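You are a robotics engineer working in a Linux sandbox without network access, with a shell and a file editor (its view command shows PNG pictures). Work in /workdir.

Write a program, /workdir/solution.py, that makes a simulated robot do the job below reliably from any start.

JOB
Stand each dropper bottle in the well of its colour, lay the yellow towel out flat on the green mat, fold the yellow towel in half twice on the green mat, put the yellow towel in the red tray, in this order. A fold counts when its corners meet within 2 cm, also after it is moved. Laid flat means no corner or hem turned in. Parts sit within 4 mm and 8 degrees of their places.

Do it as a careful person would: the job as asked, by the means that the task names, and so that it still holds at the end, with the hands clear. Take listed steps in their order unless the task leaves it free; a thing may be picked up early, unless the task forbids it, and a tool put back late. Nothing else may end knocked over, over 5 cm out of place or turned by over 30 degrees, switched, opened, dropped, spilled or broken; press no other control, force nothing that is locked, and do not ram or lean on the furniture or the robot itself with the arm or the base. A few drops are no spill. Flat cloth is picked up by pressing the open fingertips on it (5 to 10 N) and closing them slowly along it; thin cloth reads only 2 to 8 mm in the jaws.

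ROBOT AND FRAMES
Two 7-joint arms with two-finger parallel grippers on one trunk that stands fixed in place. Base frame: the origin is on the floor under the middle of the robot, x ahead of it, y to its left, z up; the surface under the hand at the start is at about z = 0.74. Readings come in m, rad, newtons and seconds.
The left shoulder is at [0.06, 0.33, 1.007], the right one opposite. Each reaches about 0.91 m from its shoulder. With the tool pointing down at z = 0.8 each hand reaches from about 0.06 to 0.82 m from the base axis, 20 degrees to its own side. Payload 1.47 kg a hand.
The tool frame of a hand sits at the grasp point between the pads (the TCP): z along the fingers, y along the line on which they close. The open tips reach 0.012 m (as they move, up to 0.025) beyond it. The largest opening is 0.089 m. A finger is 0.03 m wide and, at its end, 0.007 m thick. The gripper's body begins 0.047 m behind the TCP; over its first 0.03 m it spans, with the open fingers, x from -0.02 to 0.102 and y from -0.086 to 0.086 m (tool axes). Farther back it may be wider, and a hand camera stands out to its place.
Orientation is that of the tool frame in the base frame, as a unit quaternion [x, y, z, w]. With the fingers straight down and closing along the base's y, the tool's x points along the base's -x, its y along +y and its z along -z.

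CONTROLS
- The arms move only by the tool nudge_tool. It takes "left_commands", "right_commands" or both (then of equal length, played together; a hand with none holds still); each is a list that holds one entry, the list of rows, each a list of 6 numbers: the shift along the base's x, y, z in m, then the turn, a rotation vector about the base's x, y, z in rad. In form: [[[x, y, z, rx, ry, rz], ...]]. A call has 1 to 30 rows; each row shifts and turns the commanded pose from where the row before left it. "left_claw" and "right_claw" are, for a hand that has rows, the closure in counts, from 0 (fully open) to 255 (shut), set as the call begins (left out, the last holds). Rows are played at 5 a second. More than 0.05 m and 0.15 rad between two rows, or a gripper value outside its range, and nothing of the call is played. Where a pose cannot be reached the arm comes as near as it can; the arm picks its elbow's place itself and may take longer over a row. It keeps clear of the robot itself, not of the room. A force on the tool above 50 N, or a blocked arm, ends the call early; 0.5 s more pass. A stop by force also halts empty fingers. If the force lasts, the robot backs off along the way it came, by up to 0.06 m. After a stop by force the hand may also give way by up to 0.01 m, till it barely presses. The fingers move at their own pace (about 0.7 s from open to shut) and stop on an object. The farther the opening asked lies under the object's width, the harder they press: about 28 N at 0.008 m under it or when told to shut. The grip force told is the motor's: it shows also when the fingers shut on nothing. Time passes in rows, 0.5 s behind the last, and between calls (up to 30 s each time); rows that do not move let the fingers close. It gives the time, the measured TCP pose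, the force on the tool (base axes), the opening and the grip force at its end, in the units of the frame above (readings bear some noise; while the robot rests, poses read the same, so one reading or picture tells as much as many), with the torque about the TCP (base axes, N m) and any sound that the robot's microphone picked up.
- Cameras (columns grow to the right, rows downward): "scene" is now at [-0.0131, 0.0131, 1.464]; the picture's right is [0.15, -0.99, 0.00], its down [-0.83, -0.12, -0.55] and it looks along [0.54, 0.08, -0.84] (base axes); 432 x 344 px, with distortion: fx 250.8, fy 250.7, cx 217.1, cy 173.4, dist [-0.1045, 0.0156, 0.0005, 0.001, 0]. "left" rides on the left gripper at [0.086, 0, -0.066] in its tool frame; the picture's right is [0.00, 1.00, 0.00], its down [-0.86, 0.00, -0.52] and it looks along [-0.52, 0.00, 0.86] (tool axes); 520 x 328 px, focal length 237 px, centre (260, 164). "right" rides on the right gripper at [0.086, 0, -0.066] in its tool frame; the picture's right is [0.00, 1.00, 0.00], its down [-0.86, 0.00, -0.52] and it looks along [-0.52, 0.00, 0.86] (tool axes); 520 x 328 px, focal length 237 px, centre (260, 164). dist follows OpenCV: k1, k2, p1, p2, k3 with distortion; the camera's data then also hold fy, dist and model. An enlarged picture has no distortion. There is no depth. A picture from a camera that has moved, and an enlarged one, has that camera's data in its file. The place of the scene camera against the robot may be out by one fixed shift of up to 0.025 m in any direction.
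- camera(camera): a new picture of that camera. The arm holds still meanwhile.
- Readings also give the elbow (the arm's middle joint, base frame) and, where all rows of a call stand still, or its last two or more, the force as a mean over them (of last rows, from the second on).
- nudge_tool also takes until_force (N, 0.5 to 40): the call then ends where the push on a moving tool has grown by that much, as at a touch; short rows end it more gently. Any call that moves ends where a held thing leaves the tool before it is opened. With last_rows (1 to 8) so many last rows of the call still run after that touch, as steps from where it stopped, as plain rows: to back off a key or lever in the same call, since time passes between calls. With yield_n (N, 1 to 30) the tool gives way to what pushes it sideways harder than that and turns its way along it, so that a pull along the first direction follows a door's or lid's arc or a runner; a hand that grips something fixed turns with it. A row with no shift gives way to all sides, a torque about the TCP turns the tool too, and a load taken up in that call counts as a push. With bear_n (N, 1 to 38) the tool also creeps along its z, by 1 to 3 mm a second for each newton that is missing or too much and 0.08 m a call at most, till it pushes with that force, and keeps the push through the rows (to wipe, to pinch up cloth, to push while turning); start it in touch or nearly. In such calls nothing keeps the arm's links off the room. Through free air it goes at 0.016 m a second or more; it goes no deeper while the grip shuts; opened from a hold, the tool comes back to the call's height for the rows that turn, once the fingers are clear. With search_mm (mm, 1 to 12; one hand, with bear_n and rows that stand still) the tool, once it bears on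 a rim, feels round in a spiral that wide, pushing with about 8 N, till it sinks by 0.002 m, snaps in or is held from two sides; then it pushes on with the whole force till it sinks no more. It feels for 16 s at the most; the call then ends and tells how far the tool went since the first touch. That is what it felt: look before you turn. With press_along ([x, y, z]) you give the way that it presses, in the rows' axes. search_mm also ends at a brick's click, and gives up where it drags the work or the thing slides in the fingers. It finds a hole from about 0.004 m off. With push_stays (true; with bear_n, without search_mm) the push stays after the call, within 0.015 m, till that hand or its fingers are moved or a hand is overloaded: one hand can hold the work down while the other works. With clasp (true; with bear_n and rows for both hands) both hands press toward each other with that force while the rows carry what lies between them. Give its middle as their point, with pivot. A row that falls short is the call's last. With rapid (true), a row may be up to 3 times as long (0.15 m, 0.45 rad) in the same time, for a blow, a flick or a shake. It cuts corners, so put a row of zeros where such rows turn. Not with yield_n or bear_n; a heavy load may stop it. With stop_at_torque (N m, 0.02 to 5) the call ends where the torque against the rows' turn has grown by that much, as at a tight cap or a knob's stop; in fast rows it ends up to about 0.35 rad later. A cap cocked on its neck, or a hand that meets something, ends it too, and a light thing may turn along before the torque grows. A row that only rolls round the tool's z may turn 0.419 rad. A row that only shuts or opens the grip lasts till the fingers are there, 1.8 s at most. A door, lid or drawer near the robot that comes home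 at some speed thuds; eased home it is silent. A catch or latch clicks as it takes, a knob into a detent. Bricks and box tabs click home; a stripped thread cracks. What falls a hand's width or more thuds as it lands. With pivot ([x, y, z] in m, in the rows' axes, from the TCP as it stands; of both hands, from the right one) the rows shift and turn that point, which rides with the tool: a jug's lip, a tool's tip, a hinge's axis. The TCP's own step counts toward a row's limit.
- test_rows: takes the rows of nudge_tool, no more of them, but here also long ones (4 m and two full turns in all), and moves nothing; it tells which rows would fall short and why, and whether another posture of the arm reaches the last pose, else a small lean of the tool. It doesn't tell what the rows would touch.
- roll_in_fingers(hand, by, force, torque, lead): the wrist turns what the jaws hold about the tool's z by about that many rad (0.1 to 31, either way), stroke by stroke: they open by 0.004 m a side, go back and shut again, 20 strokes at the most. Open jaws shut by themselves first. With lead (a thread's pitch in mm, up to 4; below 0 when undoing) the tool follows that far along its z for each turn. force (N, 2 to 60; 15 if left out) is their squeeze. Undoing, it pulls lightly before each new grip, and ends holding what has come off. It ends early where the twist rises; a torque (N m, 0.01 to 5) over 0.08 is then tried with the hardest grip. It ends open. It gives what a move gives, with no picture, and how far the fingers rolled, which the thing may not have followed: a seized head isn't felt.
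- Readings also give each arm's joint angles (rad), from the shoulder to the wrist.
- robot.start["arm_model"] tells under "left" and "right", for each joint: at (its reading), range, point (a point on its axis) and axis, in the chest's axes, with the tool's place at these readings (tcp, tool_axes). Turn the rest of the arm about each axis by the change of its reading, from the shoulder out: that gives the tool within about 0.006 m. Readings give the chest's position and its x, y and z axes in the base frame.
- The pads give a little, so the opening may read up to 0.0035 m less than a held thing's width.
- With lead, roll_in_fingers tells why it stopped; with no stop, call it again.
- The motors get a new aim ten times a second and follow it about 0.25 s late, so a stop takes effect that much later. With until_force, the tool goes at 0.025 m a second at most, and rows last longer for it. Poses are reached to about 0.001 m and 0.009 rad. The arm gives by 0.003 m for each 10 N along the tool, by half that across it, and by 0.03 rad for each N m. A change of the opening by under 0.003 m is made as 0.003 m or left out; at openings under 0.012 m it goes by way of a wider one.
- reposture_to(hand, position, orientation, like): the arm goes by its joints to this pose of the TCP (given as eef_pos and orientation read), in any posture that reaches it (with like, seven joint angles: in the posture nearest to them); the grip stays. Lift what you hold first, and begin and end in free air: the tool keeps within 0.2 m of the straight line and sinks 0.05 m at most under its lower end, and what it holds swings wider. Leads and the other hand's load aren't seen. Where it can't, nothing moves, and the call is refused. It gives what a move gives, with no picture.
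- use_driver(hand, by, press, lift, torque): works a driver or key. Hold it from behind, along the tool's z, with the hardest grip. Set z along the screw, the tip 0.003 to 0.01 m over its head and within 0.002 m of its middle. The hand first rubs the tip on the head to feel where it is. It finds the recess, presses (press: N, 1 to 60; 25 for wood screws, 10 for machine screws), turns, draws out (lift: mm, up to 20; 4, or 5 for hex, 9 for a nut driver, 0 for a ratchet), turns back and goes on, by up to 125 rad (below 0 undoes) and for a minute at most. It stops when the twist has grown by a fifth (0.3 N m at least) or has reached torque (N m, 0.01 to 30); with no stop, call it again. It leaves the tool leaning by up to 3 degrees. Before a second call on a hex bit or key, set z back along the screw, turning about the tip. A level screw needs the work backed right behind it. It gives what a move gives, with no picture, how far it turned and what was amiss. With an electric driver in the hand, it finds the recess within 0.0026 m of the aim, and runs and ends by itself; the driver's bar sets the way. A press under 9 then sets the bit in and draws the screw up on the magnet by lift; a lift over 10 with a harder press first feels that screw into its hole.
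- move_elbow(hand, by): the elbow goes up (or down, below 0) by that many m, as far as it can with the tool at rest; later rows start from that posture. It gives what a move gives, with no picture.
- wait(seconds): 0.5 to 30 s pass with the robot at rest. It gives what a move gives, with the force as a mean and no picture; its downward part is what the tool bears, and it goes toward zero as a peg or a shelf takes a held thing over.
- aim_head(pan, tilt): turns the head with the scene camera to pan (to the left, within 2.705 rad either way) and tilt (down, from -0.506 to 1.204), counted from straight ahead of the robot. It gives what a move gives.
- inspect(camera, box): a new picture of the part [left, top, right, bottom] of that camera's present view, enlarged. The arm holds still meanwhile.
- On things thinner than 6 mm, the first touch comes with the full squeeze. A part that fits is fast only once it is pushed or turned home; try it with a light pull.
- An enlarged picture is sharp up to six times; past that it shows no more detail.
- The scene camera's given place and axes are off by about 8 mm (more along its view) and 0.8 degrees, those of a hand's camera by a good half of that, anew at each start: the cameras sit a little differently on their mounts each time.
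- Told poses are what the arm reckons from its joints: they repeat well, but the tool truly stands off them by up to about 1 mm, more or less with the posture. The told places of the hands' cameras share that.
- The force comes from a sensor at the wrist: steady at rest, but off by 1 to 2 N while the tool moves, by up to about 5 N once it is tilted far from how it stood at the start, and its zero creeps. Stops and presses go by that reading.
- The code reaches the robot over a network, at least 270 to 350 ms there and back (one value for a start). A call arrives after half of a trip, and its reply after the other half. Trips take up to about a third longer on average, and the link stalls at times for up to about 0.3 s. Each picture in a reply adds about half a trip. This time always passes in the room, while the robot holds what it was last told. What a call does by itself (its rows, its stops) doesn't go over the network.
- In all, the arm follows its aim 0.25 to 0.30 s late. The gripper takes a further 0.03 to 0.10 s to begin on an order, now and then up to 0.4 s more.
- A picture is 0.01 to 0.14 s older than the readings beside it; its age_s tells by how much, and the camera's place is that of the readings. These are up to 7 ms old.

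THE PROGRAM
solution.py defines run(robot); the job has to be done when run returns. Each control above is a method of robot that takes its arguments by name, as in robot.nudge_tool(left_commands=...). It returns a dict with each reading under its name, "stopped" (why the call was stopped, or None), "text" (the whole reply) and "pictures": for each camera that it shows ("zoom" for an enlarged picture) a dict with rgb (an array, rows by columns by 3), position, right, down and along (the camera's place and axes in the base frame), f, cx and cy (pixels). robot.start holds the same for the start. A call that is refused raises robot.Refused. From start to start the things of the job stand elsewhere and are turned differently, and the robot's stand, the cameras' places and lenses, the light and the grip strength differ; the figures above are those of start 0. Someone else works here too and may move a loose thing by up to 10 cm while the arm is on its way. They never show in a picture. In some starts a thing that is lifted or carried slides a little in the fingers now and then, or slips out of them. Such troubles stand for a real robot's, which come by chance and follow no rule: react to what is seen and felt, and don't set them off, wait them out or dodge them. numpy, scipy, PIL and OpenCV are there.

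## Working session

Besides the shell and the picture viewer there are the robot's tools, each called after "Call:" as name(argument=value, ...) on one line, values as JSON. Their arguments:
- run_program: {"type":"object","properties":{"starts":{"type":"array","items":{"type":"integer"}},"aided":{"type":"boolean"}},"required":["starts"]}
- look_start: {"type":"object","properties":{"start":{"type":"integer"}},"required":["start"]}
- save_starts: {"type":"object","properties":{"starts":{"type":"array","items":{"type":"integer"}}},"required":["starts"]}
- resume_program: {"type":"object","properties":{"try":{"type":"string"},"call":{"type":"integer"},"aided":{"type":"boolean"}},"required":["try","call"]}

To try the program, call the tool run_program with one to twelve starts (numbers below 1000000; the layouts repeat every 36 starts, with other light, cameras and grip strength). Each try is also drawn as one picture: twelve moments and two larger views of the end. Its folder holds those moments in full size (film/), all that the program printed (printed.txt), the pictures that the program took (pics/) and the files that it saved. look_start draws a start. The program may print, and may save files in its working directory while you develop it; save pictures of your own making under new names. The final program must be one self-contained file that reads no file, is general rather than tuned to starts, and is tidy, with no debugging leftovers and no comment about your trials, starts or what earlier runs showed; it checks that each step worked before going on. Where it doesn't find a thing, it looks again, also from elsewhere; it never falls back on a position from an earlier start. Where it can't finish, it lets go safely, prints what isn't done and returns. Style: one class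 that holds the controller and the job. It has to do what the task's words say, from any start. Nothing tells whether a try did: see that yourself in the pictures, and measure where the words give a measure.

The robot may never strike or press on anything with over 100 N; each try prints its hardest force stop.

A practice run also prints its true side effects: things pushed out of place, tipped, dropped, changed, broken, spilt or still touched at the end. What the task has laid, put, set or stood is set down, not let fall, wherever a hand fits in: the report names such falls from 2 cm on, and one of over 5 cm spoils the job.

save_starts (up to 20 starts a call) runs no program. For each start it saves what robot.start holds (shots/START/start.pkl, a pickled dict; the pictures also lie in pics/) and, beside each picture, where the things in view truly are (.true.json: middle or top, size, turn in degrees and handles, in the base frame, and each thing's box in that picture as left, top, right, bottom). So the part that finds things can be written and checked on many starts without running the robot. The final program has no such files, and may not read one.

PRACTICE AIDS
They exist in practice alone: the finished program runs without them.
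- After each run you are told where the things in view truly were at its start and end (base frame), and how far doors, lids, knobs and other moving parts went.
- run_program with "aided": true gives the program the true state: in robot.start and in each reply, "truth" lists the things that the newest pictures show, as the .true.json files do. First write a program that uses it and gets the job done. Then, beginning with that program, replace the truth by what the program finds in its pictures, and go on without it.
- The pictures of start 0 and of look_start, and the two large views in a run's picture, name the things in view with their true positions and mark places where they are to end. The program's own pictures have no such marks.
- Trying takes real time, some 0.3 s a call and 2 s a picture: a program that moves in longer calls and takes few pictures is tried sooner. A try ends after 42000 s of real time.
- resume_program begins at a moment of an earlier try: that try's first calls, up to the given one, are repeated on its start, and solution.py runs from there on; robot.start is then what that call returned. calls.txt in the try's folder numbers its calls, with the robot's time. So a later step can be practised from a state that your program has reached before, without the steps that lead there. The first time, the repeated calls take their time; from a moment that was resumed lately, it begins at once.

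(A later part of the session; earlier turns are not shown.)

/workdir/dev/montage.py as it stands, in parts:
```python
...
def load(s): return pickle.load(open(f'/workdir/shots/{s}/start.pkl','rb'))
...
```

```bash
cd /workdir; cat src/head.py src/core.py
```

```text
"""Racks the dropper bottles, then spreads the towel, folds it twice and puts it in the tray."""
from itertools import combinations, product

import cv2
import numpy as np
from scipy import ndimage
from scipy.optimize import least_squares, linear_sum_assignment, minimize
from scipy.spatial.transform import Rotation

HANDS = ('left', 'right')
SIDE = {'left': 1.0, 'right': -1.0}
UP = np.array([0.0, 0.0, 1.0])
JAW_SPAN = 0.089
CAMERA_AT = np.array([0.086, 0.0, -0.066])  # in the tool frame
CAMERA_TILT = 0.542                         # tool tilt at which its camera looks straight down
# Balls that enclose a hand: x, y, z in the tool frame, and radius.
HAND_BALLS = np.array([
    [0, 0, -0.02, 0.022], [0, 0.035, -0.06, 0.022], [0, -0.035, -0.06, 0.022],
    [0, 0.025, -0.1, 0.036], [0, -0.025, -0.1, 0.036], [0, 0, -0.15, 0.045],
    [-0.05, 0, -0.11, 0.028], [0.086, 0, -0.068, 0.022], [0.06, 0, -0.1, 0.015]])
TOWEL_SIDE = 0.27


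class Job:
    """The controller of the two arms, and the job done with it."""

    def __init__(self, robot):
        self.robot = robot
        self.state = robot.start
        self.model = {hand: self.read_model(hand) for hand in HANDS}
        self.mount = {hand: np.eye(4) for hand in HANDS}
        self.table_z = 0.74
        self.mat_z = 0.742
        self.wall_y = None
        self.boxes = []
        self.mat = None

    # ------------------------------------------------------------------ poses

    @staticmethod
    def frame(place, yaw=0.0, tilt=0.0):
        """Tool pointing down, its camera side towards yaw, its fingers tilted that way."""
        pose = np.eye(4)
        pose[:3, :3] = Rotation.from_euler('ZYX', [yaw, -tilt, np.pi]).as_matrix()
        pose[:3, 3] = place
        return pose

    @staticmethod
    def moved(pose, shift=(0, 0, 0), turn=(0, 0, 0), to=None):
        """The pose shifted (or put at a place) and turned about the base's axes."""
        new = pose.copy()
        new[:3, :3] = Rotation.from_rotvec(turn).as_matrix() @ pose[:3, :3]
        new[:3, 3] = (pose[:3, 3] if to is None else np.asarray(to)) + shift
        return new

    @staticmethod
    def step(a, b):
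        """Shift and rotation vector from pose(s) a to pose(s) b."""
        turn = Rotation.from_matrix(b[..., :3, :3] @ np.swapaxes(a[..., :3, :3], -1, -2))
        return np.concatenate([b[..., :3, 3] - a[..., :3, 3], turn.as_rotvec()], -1)

    @staticmethod
    def unit(vector):
        return vector / (np.linalg.norm(vector, axis=-1, keepdims=True) + 1e-12)

    @staticmethod
    def heading(vector):
        return np.arctan2(vector[1], vector[0])

    @staticmethod
    def towards(angle):
        return np.array([np.cos(angle), np.sin(angle)])

    @staticmethod
    def tip_reach(opening):
        """How far the finger tips stand beyond the TCP."""
        return 0.025 - 0.013 * (opening / JAW_SPAN) ** 3

    def pose(self, hand):
        pose = np.eye(4)
        pose[:3, :3] = Rotation.from_quat(self.state[hand + '_orientation']).as_matrix()
        pose[:3, 3] = self.state[hand + '_eef_pos']
        return pose

    def joints(self, hand):
        return np.array(self.state[hand + '_joint angles'])

    def width(self, hand):
        return self.state[hand + '_width']

    def force(self, hand):
        return np.array(self.state[hand + '_ft_force'])

    # ------------------------------------------------------------- kinematics

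    def read_model(self, hand):
        start = self.robot.start
        model = {key: np.array(value, float) for key, value in start['arm_model'][hand].items()}
        model['point'] += start['chest position']
        model['tcp'] += start['chest position']
        model['axis'] = self.unit(model['axis'])
        model['tool_axes'] = Rotation.from_matrix(model['tool_axes'].T).as_matrix()
        return model

    def forward(self, hand, q):
        """Joint points, joint axes and tool poses for a stack of postures."""
        model = self.model[hand]
        turn, shift = np.tile(np.eye(3), (len(q), 1, 1)), np.zeros((len(q), 3))
        points, axes = np.zeros((2, len(q), 7, 3))
        for j in range(7):
            points[:, j] = turn @ model['point'][j] + shift
            axes[:, j] = turn @ model['axis'][j]
            spin = Rotation.from_rotvec(axes[:, j] * (q[:, [j]] - model['at'][j])).as_matrix()
            turn = spin @ turn
            shift = np.einsum('nij,nj->ni', spin, shift - points[:, j]) + points[:, j]
        tool = np.tile(np.eye(4), (len(q), 1, 1))
        tool[:, :3, :3] = turn @ model['tool_axes']
        tool[:, :3, 3] = turn @ model['tcp'] + shift
        return points, axes, tool

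    def inverse(self, hand, q, poses, swivel=None, rounds=3):
        """Postures near q for the poses, and the misses. Swivel swings the elbow inwards."""
        low, high = self.model[hand]['range'].T
        scale = np.array([1, 1, 1, 0.3, 0.3, 0.3])
        for _ in range(rounds):
            points, axes, tool = self.forward(hand, q)
            error = self.step(tool, poses) * scale
            miss = np.linalg.norm(error, axis=1)
            slope = np.concatenate([np.cross(axes, tool[:, None, :3, 3] - points), axes], 2) * scale
            if swivel is not None:
                line = self.unit(points[:, 4] - points[:, 0])
                inward = self.unit(np.cross(line, UP)) * SIDE[hand]
                upward = np.cross(inward, line) * SIDE[hand]
                a, b = (((points[:, 3] - points[:, 0]) * v).sum(1, keepdims=True) for v in (inward, upward))
                across = (inward * b - upward * a) / (a * a + b * b)
                swing = (np.cross(axes, points[:, [3]] - points) * across[:, None]).sum(2, keepdims=True)
                swing[:, 3:] = 0
                slope = np.concatenate([slope, 0.1 * swing], 2)
                error = np.c_[error, 0.1 * (swivel - np.arctan2(a, b)[:, 0])]
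            normal = slope.transpose(0, 2, 1) @ slope + 1e-4 * np.eye(error.shape[1])
            change = (slope @ np.linalg.solve(normal, error[..., None]))[..., 0]
            change *= np.minimum(1, 0.4 / (np.abs(change).max(1, keepdims=True) + 1e-9))
            q = np.clip(q + change, low, high)
        return q, miss

    def follow(self, hand, q, paths, parts=6):
        """The postures an arm runs through along straight paths, and its worst miss."""
        trail, worst = [q], np.zeros(len(q))
        for k in range(paths.shape[1] - 1):
            step = self.step(paths[:, k], paths[:, k + 1])
            for share in np.arange(1, parts + 1) / parts:
                poses = paths[:, k].copy()
                poses[:, :3, 3] += share * step[:, :3]
                poses[:, :3, :3] = Rotation.from_rotvec(share * step[:, 3:]).as_matrix() @ poses[:, :3, :3]
                q, miss = self.inverse(hand, q, poses, rounds=4)
                worst = np.maximum(worst, miss)
                trail.append(q)
        return np.stack(trail, 1), worst

    def balls(self, hand, q):
        """Balls (x, y, z, radius) around an arm: base to forearm, wrist, then hand."""
        points, axes, tool = self.forward(hand, q.reshape(-1, 7))
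        shoulder, elbow, wrist, flange = (points[:, j] for j in (0, 3, 4, 6))
        hub, bulge, back, cheek = (SIDE[hand] * axes[:, j] for j in (1, 3, 4, 5))
        arm = [(shoulder - 0.2 * UP, 0.065), (shoulder - 0.1 * UP, 0.065), (shoulder, 0.065),
               (shoulder + 0.055 * hub, 0.06), ((shoulder + elbow) / 2, 0.06), (elbow, 0.06),
               (elbow + 0.08 * bulge, 0.062), (wrist + 0.27 * back + 0.055 * bulge, 0.062),
               (wrist + 0.17 * back, 0.055), (wrist + 0.08 * back + 0.04 * cheek, 0.045),
               (wrist + 0.055 * cheek, 0.05), (wrist, 0.05), (flange - 0.11 * tool[:, :3, 2], 0.045),
               (flange - 0.04 * tool[:, :3, 2], 0.045)]
        arm += [(tool[:, :3, :3] @ ball[:3] + tool[:, :3, 3], ball[3]) for ball in HAND_BALLS]
        balls = np.stack([np.c_[centre, np.full(len(centre), radius)] for centre, radius in arm], 1)
        return balls.reshape(q.shape[:-1] + balls.shape[1:])

    @staticmethod
    def gap(a, b):
        """The least distance between two sets of balls."""
        a, b = a[..., :, None, :], b[..., None, :, :]
        return (np.linalg.norm(a[..., :3] - b[..., :3], axis=-1) - a[..., 3] - b[..., 3]).min((-1, -2))

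    @staticmethod
    def squeeze(room, least, easy):
        """A cost that is zero with easy room, one with the least, and prohibitive below."""
        return np.clip((easy - room) / (easy - least), 0, None) ** 2 + 100 * (room < least)

    def strain(self, hand, q, balls):
        """The cost of postures for being near joint limits, the room or the robot itself."""
        low, high = self.model[hand]['range'].T
        centres, radii = balls[..., :3], balls[..., 3]
        cost = self.squeeze(np.minimum(q - low, high - q).min(-1), 0.15, 0.75)
        cost += self.squeeze(q[..., 3], 0.6, 0.9)
        cost += self.squeeze(self.gap(balls[..., :5, :], balls[..., 9:, :]), 0.005, 0.04)
        mast = np.linalg.norm(centres[..., :2] - [-0.04, 0], axis=-1) - radii - 0.05
        cost += self.squeeze(mast.min(-1), 0.0, 0.03)
        cost += self.squeeze((centres[..., 4:, 2] - radii[..., 4:]).min(-1) - self.table_z, 0.003, 0.01)
        if self.wall_y is not None:
            cost += self.squeeze(self.wall_y - (centres[..., 1] + radii).max(-1), 0.004, 0.035)
        for near, far in self.boxes:
            outside = np.maximum(np.maximum(near - centres, centres - far), 0)
            cost += self.squeeze((np.linalg.norm(outside, axis=-1) - radii).min(-1), 0.002, 0.015)
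        return cost

    def in_reach(self, hand, pose):
        """The pose, its tool tipped away from the shoulder as far as the reach demands."""
        shoulder = self.model[hand]['point'][0]
        axis = self.unit(np.cross(pose[:3, 3] - shoulder, UP))
        for angle in np.arange(0, 1.4, 0.05):
            tipped = self.moved(pose, turn=axis * angle)
            along = tipped[:3, 2]
            span = tipped[:3, 3] - 0.247 * along - shoulder
            if np.hypot(span @ along, np.linalg.norm(np.cross(span, along)) - 0.076) < 0.615:
                break
        return tipped

    # --------------------------------------------------------------- planning

    def rate(self, hand, paths, costs):
        """Rates each path from several postures; the first of each is the one rows lead to."""
        paths, now = np.array(paths), self.joints(hand)
        count = len(paths)
        lead = np.stack([np.tile(self.pose(hand), (count, 1, 1)), paths[:, 0]], 1)
        by_rows, miss = self.follow(hand, np.tile(now, (count, 1)), lead, parts=10)
        entries, misses = [by_rows], [miss]
        swivels = (0.35, 0.7, 1.05) if hand == 'left' else (-0.4, 0.0, 0.5)
        for swivel, bend in product(swivels, (-1, 1)):
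            seed = np.array([1.4 * bend * np.sign(swivel), 0.6 * bend, -1.4 * bend * np.sign(swivel), 1.9, 0, 1.3, 0])
            q, miss = self.inverse(hand, np.tile(seed, (count, 1)), paths[:, 0], swivel, rounds=18)
            entries.append(now + np.linspace(0, 1, 11)[:, None] * (q - now)[:, None])
            misses.append(miss)
        entry, miss = np.concatenate(entries), np.concatenate(misses)
        index = np.tile(np.arange(count), len(entries))
        by_joints = np.arange(len(index)) >= count
        keep = miss < 0.002
        entry, index, by_joints = entry[keep], index[keep], by_joints[keep]
        if not len(index):
            return []
        trail, miss = self.follow(hand, entry[:, -1], paths[index])
        balls, entry_balls = self.balls(hand, trail), self.balls(hand, entry)
        on_entry = self.strain(hand, entry, entry_balls)
        heights = entry_balls[:, :, -len(HAND_BALLS), 2]
        sag = heights[:, [0, -1]].min(1) - heights.min(1)
        cost = (np.asarray(costs)[index] + self.strain(hand, trail, balls).max(1) + 100 * (miss > 0.002)
                + 0.3 * np.maximum(on_entry.max(1) - on_entry[:, 0], 0) + 30 * (sag > 0.035)
                + 0.15 * by_joints + 0.02 * np.abs(entry[:, -1] - now).sum(1))
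        return [dict(index=index[k], path=paths[index[k]], posture=entry[k, -1], by_joints=by_joints[k],
                     cost=cost[k], balls=balls[k], entry=entry_balls[k]) for k in np.argsort(cost)[:40]]

    def plan(self, choices):
        """Picks for each hand one of its (paths, costs), clear of the other arm; None if none is."""
        rated = {hand: [option for option in self.rate(hand, *choices[hand]) if option['cost'] < 25]
                 for hand in choices}
        best, least = None, 25.0
        for options in product(*rated.values()):
            plan = dict(zip(rated, options))
            cost = sum(option['cost'] for option in options)
            if cost >= least:
                continue
            left, right = (plan.get(hand) or dict.fromkeys(
                ('entry', 'balls'), self.balls(hand, self.joints(hand)[None])) for hand in HANDS)
            cost += self.squeeze(self.gap(left['balls'], right['balls']).min(), 0.004, 0.04)
            left_first = min(self.gap(left['entry'], right['entry'][:1]).min(),
                             self.gap(left['entry'][-1:], right['entry']).min())
            right_first = min(self.gap(left['entry'][:1], right['entry']).min(),
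                              self.gap(left['entry'], right['entry'][-1:]).min())
            cost += 0.3 * self.squeeze(max(left_first, right_first), 0.004, 0.04)
            if cost < least:
                order = HANDS if left_first > right_first else HANDS[::-1]
                best, least = {hand: plan[hand] for hand in order if hand in plan}, cost
        return best

    def enter(self, plan, opening=None):
        """Brings the hands to the first poses of a plan, in the planned postures."""
        for hand, option in plan.items():
            first = option['path'][0]
            if option['by_joints']:
                self.reposture(hand, first, option['posture'])
            if not self.move({hand: [first]}, opening=opening):
                return False
        return True

    def travel(self, hand, poses, costs=None, opening=None):
        """Takes a free hand to the easiest of the poses."""
        plan = self.plan({hand: ([[pose] for pose in poses], costs or [0.0] * len(poses))})
        return plan is not None and self.enter(plan, opening)

    # ----------------------------------------------------------------- motion

    def call(self, control, **arguments):
        reply = getattr(self.robot, control)(**arguments)
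        if 'left_eef_pos' in reply:
            self.state = reply
        return reply

    def reposture(self, hand, pose, posture):
        try:
            self.call('reposture_to', hand=hand, position=pose[:3, 3].tolist(), like=posture.tolist(),
                      orientation=Rotation.from_matrix(pose[:3, :3]).as_quat().tolist())
        except self.robot.Refused:
            return False
        return not self.state['stopped']

    def play(self, rows, opening=None, **options):
        """Plays rows for one or both hands; False if a call was cut short."""
        for first in range(0, len(next(iter(rows.values()))), 30):
            arguments = dict(options)
            for hand in rows:
                arguments[hand + '_commands'] = [np.asarray(rows[hand][first:first + 30], float).tolist()]
                if opening is not None:
                    arguments[hand + '_claw'] = int(np.clip(round(255 * (1 - opening / JAW_SPAN)), 0, 255))
            reply = self.call('nudge_tool', **arguments)
            if reply['stopped'] or 'out of reach' in reply['text']:
                return False
        return True

    def move(self, paths, speed=0.24, settle=0, **options):
        """Moves the hands together in straight lines through their poses."""
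        steps = {hand: self.step(np.array([self.pose(hand), *path[:-1]]), np.array(path))
                 for hand, path in paths.items()}
        stack = np.array(list(steps.values()))
        counts = np.maximum(np.linalg.norm(stack[..., :3], axis=-1) / (0.2 * speed),
                            np.linalg.norm(stack[..., 3:], axis=-1) / 0.14).max(0)
        counts = np.maximum(np.ceil(counts), 1).astype(int)
        rows = {hand: np.r_[np.repeat(step / counts[:, None], counts, 0), np.zeros((settle, 6))]
                for hand, step in steps.items()}
        return self.play(rows, **options)

    def shift(self, hands, by, **options):
        return self.move({hand: [self.moved(self.pose(hand), by)] for hand in hands}, **options)

    def stay(self, hands, rows=1, **options):
        return self.play({hand: np.zeros((rows, 6)) for hand in hands}, **options)

    def park(self, hand):
        """Lifts a free hand and takes it to its own side, out of the other's way."""
        self.rise([hand])
        place = np.array([0.33, 0.3 if hand == 'left' else -0.4, 1.08])
        if np.linalg.norm(self.pose(hand)[:3, 3] - place) > 0.02:
            self.travel(hand, [self.frame(place, yaw) for yaw in (0.0, -0.6, 0.6)], [0.0, 0.1, 0.1])

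    def rise(self, hands, height=0.2):
        low = [hand for hand in hands if self.pose(hand)[2, 3] < self.table_z + height - 0.01]
        if low:
            tops = {hand: self.moved(self.pose(hand), to=[*self.pose(hand)[:2, 3], self.table_z + height])
                    for hand in low}
            self.move({hand: [self.in_reach(hand, top)] for hand, top in tops.items()})

    def unfold_arms(self):
        """Swings the left elbow away from the wall, then turns both hands' cameras outwards."""
        pose = self.pose('left')
        elbow = self.state['left_elbow']
        if elbow[1] > 0.25:
            posture, _ = self.inverse('left', self.joints('left')[None], pose[None], 0.5, rounds=18)
            self.reposture('left', pose, posture[0])
        self.park('right')
        self.park('left')
```

```bash
cd /workdir; cat src/vision.py dev/build.py dev/dbg.py dev/off.py dev/tile.py
```

```text
    # ----------------------------------------------------------------- vision

    def shoot(self, camera, box=None):
        """A new picture, with its camera's told frame (right, down, along, place)."""
        if box is None:
            picture = self.call('camera', camera=camera)['pictures'][camera]
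        else:
            picture = self.call('inspect', camera=camera, box=[int(v) for v in box])['pictures']['zoom']
        told = np.eye(4)
        told[:3, :3] = Rotation.from_matrix(
            np.column_stack([picture[key] for key in ('right', 'down', 'along')])).as_matrix()
        told[:3, 3] = picture['position']
        return dict(picture, told=told, camera=camera)

    def eye(self, picture):
        """Where the picture's camera truly stood."""
        return picture['told'] @ self.mount.get(picture['camera'], np.eye(4))

    def project(self, picture, points):
        eye = self.eye(picture)
        local = (np.asarray(points) - eye[:3, 3]) @ eye[:3, :3]
        flat = local[..., :2] / np.maximum(local[..., 2:], 1e-3)
        if 'dist' in picture:
            radius = np.minimum((flat ** 2).sum(-1, keepdims=True), 3.0)
            flat = flat * (1 + picture['dist'][0] * radius + picture['dist'][1] * radius ** 2)
        return flat * picture['f'] + [picture['cx'] - 0.5, picture['cy'] - 0.5]

    def cast(self, picture, pixels, height):
        """Where the rays through pixels of an undistorted picture meet a level plane."""
        eye = self.eye(picture)
        flat = (np.asarray(pixels, float) - [picture['cx'] - 0.5, picture['cy'] - 0.5]) / picture['f']
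        rays = np.concatenate([flat, np.ones(flat.shape[:-1] + (1,))], -1) @ eye[:3, :3].T
        return eye[:3, 3] + rays * (height - eye[2, 3]) / rays[..., 2:]

    def sample(self, picture, points, image=None):
        """The picture's colours at points in space; NaN where it does not show them."""
        image = picture['rgb'].astype(np.float32) if image is None else image
        pixels = self.project(picture, points).astype(np.float32)
        grid = pixels.reshape(-1, pixels.shape[-2], 2)
        values = cv2.remap(image, grid[..., 0], grid[..., 1], cv2.INTER_LINEAR,
                           borderMode=cv2.BORDER_CONSTANT, borderValue=(np.nan,) * 4)
        return values.reshape(pixels.shape[:-1] + image.shape[2:])

    @staticmethod
    def grid(centre, half, cell, height):
        """Points of a level raster: rows run along x, columns along y."""
        half = np.broadcast_to(half, 2)
        x, y = (centre[k] + np.arange(-half[k], half[k], cell) for k in (0, 1))
        return np.stack([*np.meshgrid(x, y, indexing='ij'), np.full((len(x), len(y)), height)], -1)

    def hover(self, hand, eye, yaws=(0.0,), tilts=(CAMERA_TILT,)):
        """Takes a hand's camera to a place, looking straight down if it can."""
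        poses, costs = [], []
        for (i, yaw), (j, tilt) in product(enumerate(yaws), enumerate(tilts)):
            pose = self.frame(eye, yaw, tilt)
            poses.append(self.moved(pose, -pose[:3, :3] @ CAMERA_AT))
            costs.append(0.5 * i + j)
        return self.travel(hand, poses, costs, opening=JAW_SPAN)

    def box_around(self, hand, points):
        """The part of a hand camera's view that holds the points."""
        start = self.robot.start
        first = start['pictures'][hand]
        axes = np.column_stack([first[key] for key in ('right', 'down', 'along')])
        axes = self.pose(hand)[:3, :3] @ Rotation.from_quat(start[hand + '_orientation']).as_matrix().T @ axes
        told = np.eye(4)
        told[:3, :3], told[:3, 3] = axes, self.pose(hand)[:3] @ [*CAMERA_AT, 1]
        pixels = self.project(dict(first, told=told, camera=hand), points).reshape(-1, 2)
        size = np.array(first['rgb'].shape[1::-1])
        half = size * min(0.5, (np.ptp(pixels, axis=0) / size).max() / 2)
        middle = np.clip((pixels.min(0) + pixels.max(0)) / 2, half, size - half)
        return [*(middle - half), *(middle + half)]
import sys,pickle,os
parts=[p for p in ('head','core','vision','survey','bottles','towel','fold','tail') if os.path.exists(f'/workdir/src/{p}.py')]
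s=''.join(open(f'/workdir/src/{p}.py').read() for p in parts)
if len(sys.argv)>1:
    tab={k:pickle.load(open(f'/workdir/shots/{k}/start.pkl','rb'))['left_eef_pos'][:2] for k in range(36)}
    d=pickle.load(open('/workdir/shots/3/start.pkl','rb'))
    s+=f"\n\nSTARTS={tab}\nMODEL={ {k:d[k] for k in ('arm_model','chest position')} }\n"
    s+=open('/workdir/dev/dbg.py').read()
    for f in sys.argv[1:]: s+=open(f).read()
open('/workdir/solution.py','w').write(s)
compile(s,'solution.py','exec')
import time, pickle, traceback
def which(robot): return min(STARTS,key=lambda k:np.abs(np.array(STARTS[k])-robot.start['left_eef_pos'][:2]).sum())
class Dbg(Job):
    def __init__(s, robot):
        s.T={}; s.n=0; s.t0=time.time(); s.npic=0
        for k,v in MODEL.items(): robot.start.setdefault(k,v)
        s.note(robot.start)
        Job.__init__(s,robot)
    def note(s,o):
        for t in o.get('truth',[]) or []: s.T.setdefault(t['name'],{}).update(t)
    def log(s,m):
        with open('log.txt','a') as f: f.write(str(m)+'\n')
    def call(s,control,**kw):
        s.n+=1
        try: o=Job.call(s,control,**kw)
        except s.robot.Refused as e: s.log(f'   ({s.n} {control}) REFUSED {str(e)[:200]}'); raise
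        s.note(o)
        extra=[l[:130] for l in o['text'].split('\n') if not l.startswith(('time:','left_','right_','chest','head pan','left joints','right joints','taken','hardest press','stops so far')) and 'as much as was asked' not in l]
        if extra and control!='inspect': s.log(f"   ({s.n} {control}) "+' / '.join(extra))
        return o
    def say(s,msg,hands=()):
        out=f"[{s.n} t={s.state['time']:.0f} r={time.time()-s.t0:.0f}] {msg}"
        for k in hands: out+=f" | {k[0]} {s.state[k+'_eef_pos']} F{s.state[k+'_ft_force']} w{s.state[k+'_width']}"
        s.log(out)
    def truth(s):
        t=s.T.get('yellow towel')
        if t: s.log(f"    towel {t['own_corners']} open {t['lies_open']} top {t['top_z']} "+str({k:v for k,v in t.items() if k not in ('name','centre','own_corners','lies_open','top_z','corners','box')} or ''))
        return t and np.array(t['own_corners'])
    def keep(s,name,**data):
        s.npic+=1
        pickle.dump(dict(data,truth={k:dict(v) for k,v in s.T.items()},mount=s.mount,mat=s.mat,n=s.n,state={k:v for k,v in s.state.items() if k not in ('pictures','truth')}),open(f'd{s.npic:03d}_{name}.pkl','wb'))
    def plan(s,choices):
        t=time.process_time(); p=Job.plan(s,choices)
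        if p is None: s.log(f'   plan FAILED {[(h,len(c[0])) for h,c in choices.items()]} best '+str({h:[round(float(o["cost"]),1) for o in s.rate(h,*choices[h])[:2]] for h in choices}))
        elif max(o['cost'] for o in p.values())>3 or time.process_time()-t>4: s.log('   plan '+str({h:(int(o['index']),round(float(o['cost']),2),bool(o['by_joints'])) for h,o in p.items()})+f' cpu {time.process_time()-t:.1f}')
        return p
    def fake_survey(s):
        m=np.array(s.T['green mat']['top']); s.mat=m[:2]; s.wall_y=m[1]+0.475
        s.boxes=[(np.array([m[0]+0.05,m[1]+0.19,0.7]),np.array([m[0]+0.19,m[1]+0.36,0.85])),(np.array([m[0]-0.22,m[1]+0.19,0.7]),np.array([m[0]+0.19,m[1]+0.45,0.82]))]
def run(robot):
    b=X(robot)
    try: b.go()
    except Exception: b.log(traceback.format_exc()); print(traceback.format_exc()[-600:])
"offline helpers"
import sys,pickle,types,numpy as np,cv2,glob,json,os
sys.path.insert(0,'/workdir/dev')
from tile import tile
def module():
    parts=[p for p in ('head','core','vision','survey','bottles','towel','fold','tail') if os.path.exists(f'/workdir/src/{p}.py')]
    m=types.ModuleType('sol'); exec(compile(''.join(open(f'/workdir/src/{p}.py').read() for p in parts),'sol','exec'),m.__dict__); return m
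M=module()
def job(k=3):
    r=types.SimpleNamespace(start=pickle.load(open(f'/workdir/shots/{k}/start.pkl','rb')),Refused=Exception)
    return M.Job(r)
def things(k):
    T={}
    for cam in ('scene','left','right'):
        for t in json.load(open(f'/workdir/shots/{k}/pics/000_{cam}.true.json'))['things']: T.setdefault(t['name'],{}).update(t)
    return T
import sys, cv2, numpy as np, os
def tile(files, out, cols=3, scale=1.0):
    ims=[]
    for f in files:
        im=cv2.imread(f) if isinstance(f,str) else f
        if scale!=1: im=cv2.resize(im,None,fx=scale,fy=scale,interpolation=cv2.INTER_AREA if scale<1 else cv2.INTER_CUBIC)
        if isinstance(f,str): cv2.putText(im,os.path.basename(f)[:-4],(3,12),0,0.4,(255,255,0),1)
        ims.append(im)
    h=max(i.shape[0] for i in ims); w=max(i.shape[1] for i in ims)
    rows=(len(ims)+cols-1)//cols
    M=np.zeros((rows*h,cols*w,3),np.uint8)
    for k,i in enumerate(ims): M[k//cols*h:k//cols*h+i.shape[0],k%cols*w:k%cols*w+i.shape[1]]=i
    cv2.imwrite(out,M)
if __name__=='__main__':
    tile(sys.argv[4:],sys.argv[1],int(sys.argv[2]),float(sys.argv[3]))
```

View /workdir/start0/pics/000_scene.png

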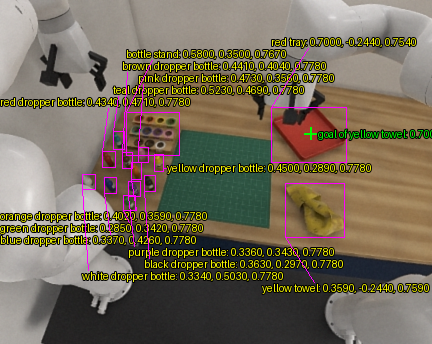

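```bash
cd /workdir; python3 -c "
import json
d=json.load(open('shots/3/pics/000_scene.true.json'))
for t in d['things']: print(t)
print({k:v for k,v in d.items() if k!='things'})
"; ls runs; ls runs/006_start3/pics | head -40; cat dev/e3.py; cat runs/006_start3/log.txt | cut -c1-260 | head -50
```

```text
{'name': 'red dropper bottle', 'centre': [0.637, 0.43, 0.778], 'size': [0.025, 0.025, 0.077], 'yaw': 75.0, 'tilt': 0, 'foot_top_z': [0.74, 0.817], 'box': [135, 131, 143, 145]}
{'name': 'orange dropper bottle', 'centre': [0.332, 0.297, 0.778], 'size': [0.025, 0.025, 0.077], 'yaw': -13.0, 'tilt': 0, 'foot_top_z': [0.74, 0.817], 'box': [143, 195, 154, 209]}
{'name': 'yellow dropper bottle', 'centre': [0.333, 0.414, 0.778], 'size': [0.025, 0.025, 0.077], 'yaw': -136.0, 'tilt': 0, 'foot_top_z': [0.74, 0.817], 'box': [111, 191, 123, 205]}
{'name': 'green dropper bottle', 'centre': [0.337, 0.246, 0.778], 'size': [0.025, 0.025, 0.077], 'yaw': 53.0, 'tilt': 0, 'foot_top_z': [0.74, 0.817], 'box': [157, 195, 167, 210]}
{'name': 'teal dropper bottle', 'centre': [0.525, 0.245, 0.778], 'size': [0.025, 0.025, 0.077], 'yaw': 69.0, 'tilt': 0, 'foot_top_z': [0.74, 0.817], 'box': [170, 153, 178, 169]}
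{'name': 'blue dropper bottle', 'centre': [0.337, 0.358, 0.778], 'size': [0.025, 0.025, 0.077], 'yaw': 118.0, 'tilt': 0, 'foot_top_z': [0.74, 0.817], 'box': [127, 192, 138, 206]}
{'name': 'purple dropper bottle', 'centre': [0.514, 0.328, 0.778], 'size': [0.025, 0.025, 0.077], 'yaw': -27.0, 'tilt': 0, 'foot_top_z': [0.74, 0.817], 'box': [150, 154, 158, 169]}
{'name': 'pink dropper bottle', 'centre': [0.391, 0.246, 0.778], 'size': [0.025, 0.025, 0.077], 'yaw': 159.0, 'tilt': 0, 'foot_top_z': [0.74, 0.817], 'box': [162, 182, 170, 196]}
{'name': 'brown dropper bottle', 'centre': [0.464, 0.357, 0.778], 'size': [0.025, 0.025, 0.077], 'yaw': 56.0, 'tilt': 0, 'foot_top_z': [0.74, 0.817], 'box': [138, 163, 148, 178]}
{'name': 'black dropper bottle', 'centre': [0.465, 0.283, 0.778], 'size': [0.025, 0.025, 0.077], 'yaw': -74.0, 'tilt': 0, 'foot_top_z': [0.74, 0.817], 'box': [157, 165, 166, 180]}
{'name': 'white dropper bottle', 'centre': [0.466, 0.417, 0.778], 'size': [0.025, 0.025, 0.077], 'yaw': -85.0, 'tilt': 0, 'foot_top_z': [0.74, 0.817], 'box': [124, 162, 134, 176]}
{'name': 'yellow towel', 'centre': [0.404, -0.219, 0.758], 'corners': [[0.465, -0.263, 0.753], [0.483, -0.17, 0.763], [0.327, -0.19, 0.755], [0.319, -0.287, 0.741]], 'top_z': 0.804, 'own_corners': [[0.319, -0.287, 0.741], [0.387, -0.262, 0.741], [0.425, -0.241, 0.792], [0.327, -0.19, 0.755]], 'lies_open': 0.19, 'box': [276, 179, 312, 227]}
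{'name': 'green mat', 'top': [0.51, 0.025, 0.742], 'size': [0.36, 0.36], 'yaw': -90.0}
{'name': 'red tray', 'top': [0.65, -0.285, 0.744], 'size': [0.208, 0.208], 'yaw': -90.0}
{'name': 'bottle stand', 'centre': [0.63, 0.3, 0.767], 'size': [0.17, 0.138, 0.054], 'yaw': -90.0, 'tilt': 0, 'foot_top_z': [0.74, 0.794], 'box': [144, 127, 189, 160]}
{'time_s': 0.0}
003_start0
004_start0
004_start11
004_start3
004_start9
005_start0
005_start11
005_start18
005_start3
005_start9
006_start0
006_start11
006_start18
006_start3
000_left.json
000_left.png
000_right.json
000_right.png
000_scene.json
000_scene.png
010_right.json
010_right.png
013_zoom.json
013_zoom.png
020_right.json
020_right.png
029_left.json
029_left.png
031_zoom.json
031_zoom.png
038_left.json
038_left.png
def run(robot):
    b=Bot(robot); k=which(robot)
    mat=np.array(b.T['green mat']['top']); c=b.towel(); tw=np.array(b.T['yellow towel']['centre'])
    b.posture('left',[0.42,0.25,1.05],ori(),0.6); b.posture('right',[0.42,-0.25,1.05],ori(),0.); b.say('flipped')
    if k in (18,):
        rng=np.random.default_rng(0)
        b.go('right',[0.35,-0.45,1.0],ori())
        for i in range(26):
            p=np.array([rng.uniform(.3,.72),rng.uniform(-.05,.33),rng.uniform(.9,1.05)]); r=ori(rng.uniform(-1.5,0.6),rng.uniform(0,.6) if p[0]>.45 else 0)
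            a=b.arm['left']; q=b.q('left')[None]; p0,r0=b.cmd['left']; ym=0
            for f in np.linspace(0,1,11)[1:]:
                q,e=a.solve(q,(p0+f*(p-p0))[None],(R.from_rotvec(f*(r*r0.inv()).as_rotvec())*r0).as_matrix()[None]); ym=max(ym,a.ymax(q)[0])
            if ym>0.46 or e[0]>1e-3: b.posture('left',p0,r0,0.7); continue
            b.go('left',p,r,speed=0.24,turn=0.7); b.say(f'pred {q[0].round(2)} got {b.q("left").round(2)}','left')
            if b.arm['left'].ymax(b.q('left'))[0]>0.44: b.posture('left',*b.cmd['left'],0.7)
        return
    d=c[0,:2]-tw[:2]; d/=np.linalg.norm(d)
    a=np.arctan2(d[1],d[0])
    pinch(b,'right',c[0,:2]-d*0.025,wrap(a,0.3),w=0.035,z0=0.74)
    p=b.cmd['right'][0]
    b.move(right=[([p[0],p[1],1.0],None),([mat[0],mat[1]+0.10,1.18],ori(0.6,0.9))],speed=0.24,turn=0.7); b.say('hang'); b.towel()
    b.scene_zoom([mat[0],mat[1],0.95],130)
    b.move(right=[([mat[0],mat[1]+0.15,1.10],None),([mat[0],mat[1]-0.20,0.775],ori(1.57,0.3))]); b.say('laid'); b.towel()
    b.claw('right',counts(0.05)); b.rel('right',[0,-0.02,0.08])
    top_view(b,'right',mat); c=b.towel()
    b.go('right',[0.4,-0.35,1.0],ori(0,0.3),speed=0.24,turn=0.7)
    tw=np.array(b.T['yellow towel']['centre'])
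    i=np.argmax(c[:,1]); d=c[i,:2]-tw[:2]; d/=np.linalg.norm(d); a=np.arctan2(d[1],d[0])
    pinch(b,'left',c[i,:2]-d*0.025,wrap(a,-1.0),w=0.035)
    p=b.cmd['left'][0]
    b.move(left=[([p[0],p[1]-0.05,1.0],None),([mat[0],mat[1]-0.10,1.18],ori(-0.6,0.9))],speed=0.24,turn=0.7); b.say('hang'); b.towel()
    b.scene_zoom([mat[0],mat[1],0.95],130)
    b.move(left=[([mat[0],mat[1]-0.19,1.14],None),([mat[0],mat[1]+0.13,0.80],ori(-1.2,0.0))]); b.say('laid'); b.towel()
    b.claw('left',counts(0.03)); b.rel('left',[0,0,0.12])
    top_view(b,'left',mat)
    towel own [[0.319, -0.287, 0.741], [0.387, -0.262, 0.741], [0.425, -0.241, 0.792], [0.327, -0.19, 0.755]] open 0.19 top 0.804 
   posture left want [-0.83 -0.6   0.8   2.15  0.42  1.45 -0.18] got [-0.76 -0.57  0.76  2.16  0.38  1.42 -0.14] ymax 0.505
   posture right want [ 0.22 -0.37 -0.    2.17 -0.    1.34  0.22] got [ 0.2  -0.38  0.02  2.18  0.    1.34  0.22] ymax 0.020
[2 t=8 real=18] flipped | l [0.4194, 0.2504, 1.0499] F[-0.1, -0.1, 0.0] w0.0887 j7=-0.1 sw=0.54 ym=0.36 | r [0.4198, -0.2502, 1.05] F[0.1, -0.3, 0.0] w0.0887 j7=0.2 sw=0.01 ym=-0.18
[5 t=13 real=44] touch | r [0.3384, -0.2711, 0.7678] F[0.1, 0.1, 1.4] w0.0348 j7=-0.4 sw=-0.02 ym=-0.20 STOP
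[7 t=16 real=71] shut | r [0.341, -0.2715, 0.7688] F[1.6, -0.7, 6.3] w0.0032 j7=-0.4 sw=-0.02 ym=-0.20
    towel own [[0.323, -0.288, 0.748], [0.399, -0.264, 0.741], [0.427, -0.247, 0.789], [0.335, -0.204, 0.741]] open 0.19 top 0.801 
[9 t=21 real=118] hang | l [0.4194, 0.2505, 1.0498] F[0.1, 0.1, 0.0] w0.0887 j7=-0.1 sw=0.54 ym=0.36 | r [0.5081, 0.1246, 1.1765] F[0.1, 0.1, -0.2] w0.0029 j7=0.5 sw=0.00 ym=0.15
    towel own [[0.51, 0.124, 1.145], [0.5, 0.179, 0.941], [0.577, 0.085, 0.91], [0.485, 0.151, 0.974]] open 0.15 top 1.194 
[11 t=26 real=157] laid | l [0.4193, 0.2506, 1.0498] F[0.2, 0.2, 0.2] w0.0887 j7=-0.1 sw=0.54 ym=0.36 | r [0.5068, -0.1752, 0.771] F[-0.1, 0.3, 0.1] w0.0029 j7=-1.5 sw=-0.23 ym=-0.09
    towel own [[0.508, -0.192, 0.744], [0.491, 0.068, 0.743], [0.574, 0.02, 0.743], [0.478, 0.002, 0.743]] open 0.34 top 0.785 
[14 t=34 real=190] look | r [0.4681, 0.0245, 0.9948] F[0.3, 0.1, 0.0] w0.0887 j7=0.6 sw=0.58 ym=0.09
    towel own [[0.508, -0.2, 0.741], [0.492, 0.068, 0.743], [0.574, 0.02, 0.743], [0.477, 0.003, 0.743]] open 0.35 top 0.784 
    towel own [[0.508, -0.2, 0.741], [0.492, 0.068, 0.743], [0.574, 0.02, 0.743], [0.477, 0.003, 0.743]] open 0.35 top 0.784 
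[19 t=44 real=227] touch | l [0.5012, 0.045, 0.7717] F[-0.1, 0.4, 1.7] w0.0352 j7=-0.1 sw=-0.51 ym=0.47 STOP
[21 t=51 real=339] shut | l [0.5037, 0.0448, 0.7706] F[1.7, 0.6, 7.0] w0.0068 j7=-0.1 sw=-0.50 ym=0.47
    towel own [[0.501, -0.197, 0.741], [0.488, 0.071, 0.743], [0.574, 0.021, 0.743], [0.478, 0.005, 0.746]] open 0.33 top 0.775 
[23 t=55 real=386] hang | l [0.508, -0.0737, 1.1754] F[0.8, 0.3, -1.1] w0.0036 j7=-0.2 sw=0.39 ym=0.38 | r [0.3983, -0.3494, 0.9953] F[0.1, 0.1, -0.2] w0.0887 j7=-0.3 sw=0.25 ym=-0.20
    towel own [[0.502, -0.115, 0.965], [0.501, -0.099, 1.049], [0.618, -0.091, 1.046], [0.535, -0.103, 1.117]] open 0.13 top 1.187 
[25 t=60 real=440] laid | l [0.507, 0.1564, 0.7959] F[0.0, 0.0, 0.1] w0.0036 j7=-1.3 sw=0.41 ym=0.31 | r [0.3985, -0.3492, 0.9955] F[0.2, 0.2, -0.1] w0.0887 j7=-0.3 sw=0.25 ym=-0.20
    towel own [[0.489, -0.003, 0.743], [0.496, 0.125, 0.743], [0.576, 0.05, 0.76], [0.477, 0.135, 0.746]] open 0.22 top 0.788 
[28 t=65 real=472] look | l [0.4676, 0.0262, 0.9946] F[1.0, 0.7, -0.7] w0.0887 j7=0.3 sw=0.83 ym=0.28
    towel own [[0.489, -0.004, 0.743], [0.496, 0.125, 0.743], [0.576, 0.049, 0.758], [0.478, 0.131, 0.745]] open 0.23 top 0.79 
```

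```bash
cd /workdir; ls runs/006_start{0,3,11}/pics/*zoom.png runs/005_start*/pics/*zoom.png; python3 dev/tile.py dev/v.png 3 1.0 runs/006_start{0,3,11}/pics/*zoom.png; cat dev/lib.py | sed -n 1,200p | grep -n "def pinch" -A25
```

```text
runs/005_start0/pics/017_zoom.png
runs/005_start11/pics/018_zoom.png
runs/005_start3/pics/018_zoom.png
runs/005_start9/pics/017_zoom.png
runs/006_start0/pics/013_zoom.png
runs/006_start0/pics/031_zoom.png
runs/006_start11/pics/013_zoom.png
runs/006_start11/pics/031_zoom.png
runs/006_start3/pics/013_zoom.png
runs/006_start3/pics/031_zoom.png
113:def pinch(b,h,pt,yaw,w=0.04,z0=0.742,force=7,tilt=0,pic=True):
114-    "closing axis is at yaw+90deg"
115-    r=ori(yaw,tilt); z=r.apply([0,0,1]); tip=np.array([pt[0],pt[1],z0])
116-    tcp=tip-z*ext(w)
117-    if tilt: tcp=tcp-r.apply([1,0,0])*(-0.015*np.sign(tilt))
118-    b.go(h,tcp+[0,0,0.09],r,claw=counts(w),speed=0.24,turn=0.7)
119-    b.go(h,tcp+[0,0,0.012])
120-    b.go(h,tcp-[0,0,0.01],until_force=3,speed=0.03); b.say('touch',h)
121-    b.claw(h,counts(w),rows=2,bear_n=force,press_along=[0,0,-1])
122-    b.claw(h,255,rows=2,bear_n=force,press_along=[0,0,-1]); b.sync(h); b.say('shut',h); b.towel()
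123-    if pic: b.pic(h)
124-def top_view(b,h,mat,z=1.10):
125-    b.cam_at(h,[mat[0],mat[1],z],ori(0,0.54),claw=0,speed=0.24,turn=0.7); b.say('look',h)
126-    p=b.pic(h); b.towel(); return p
```

View /workdir/dev/v.png

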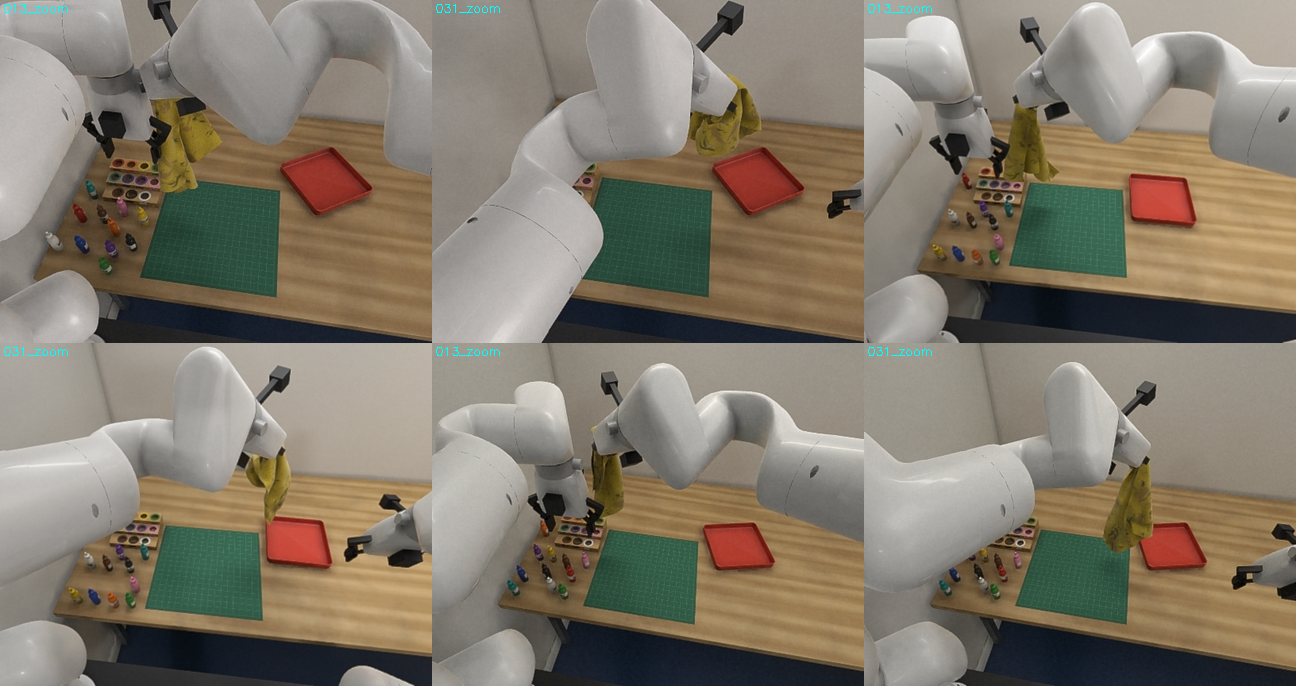

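```bash
cd /workdir; python3 dev/tile.py dev/v.png 3 1.0 runs/006_start{0,3,11}/pics/02*_right.png runs/006_start{0,3,11}/pics/03[5-9]_left.png  runs/006_start{0,3,11}/pics/010_right.png
```

```text
[ WARN:0@0.019] global loadsave.cpp:275 findDecoder imread_('runs/006_start11/pics/02*_right.png'): can't open/read file: check file path/integrity
[ WARN:0@0.037] global loadsave.cpp:275 findDecoder imread_('runs/006_start0/pics/010_right.png'): can't open/read file: check file path/integrity
Traceback (most recent call last):
  File "/workdir/dev/tile.py", line 15, in <module>
    tile(sys.argv[4:],sys.argv[1],int(sys.argv[2]),float(sys.argv[3]))
    ~~~~^^^^^^^^^^^^^^^^^^^^^^^^^^^^^^^^^^^^^^^^^^^^^^^^^^^^^^^^^^^^^^
  File "/workdir/dev/tile.py", line 9, in tile
    h=max(i.shape[0] for i in ims); w=max(i.shape[1] for i in ims)
  File "/workdir/dev/tile.py", line 9, in <genexpr>
    h=max(i.shape[0] for i in ims); w=max(i.shape[1] for i in ims)
          ^^^^^^^
AttributeError: 'NoneType' object has no attribute 'shape'
```

View /workdir/dev/v.png

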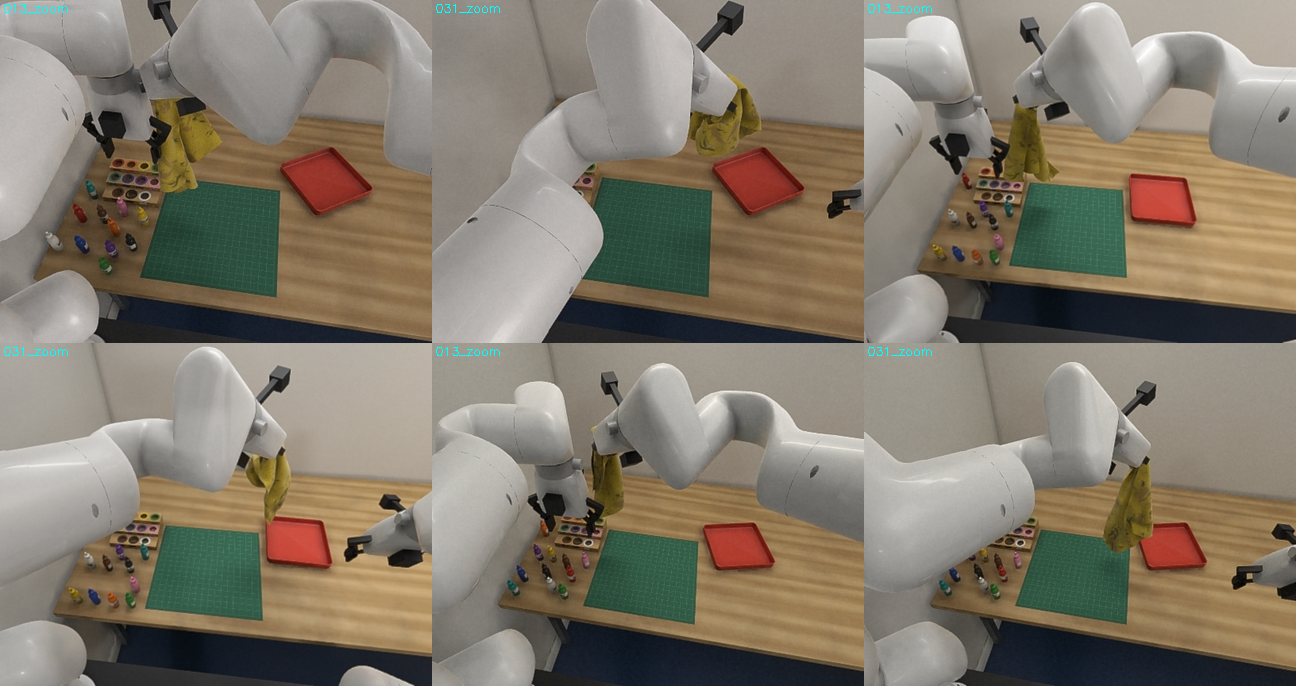

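```bash
cd /workdir; ls runs/006_start{0,3,11}/pics/0[1-9]*_{left,right}.png; python3 dev/tile.py dev/v.png 3 0.9 $(ls runs/006_start{0,3,11}/pics/0[1-9]*_{left,right}.png)
```

```text
runs/006_start0/pics/011_right.png
runs/006_start0/pics/020_right.png
runs/006_start0/pics/029_left.png
runs/006_start0/pics/038_left.png
runs/006_start11/pics/010_right.png
runs/006_start11/pics/019_right.png
runs/006_start11/pics/029_left.png
runs/006_start11/pics/038_left.png
runs/006_start3/pics/010_right.png
runs/006_start3/pics/020_right.png
runs/006_start3/pics/029_left.png
runs/006_start3/pics/038_left.png
```

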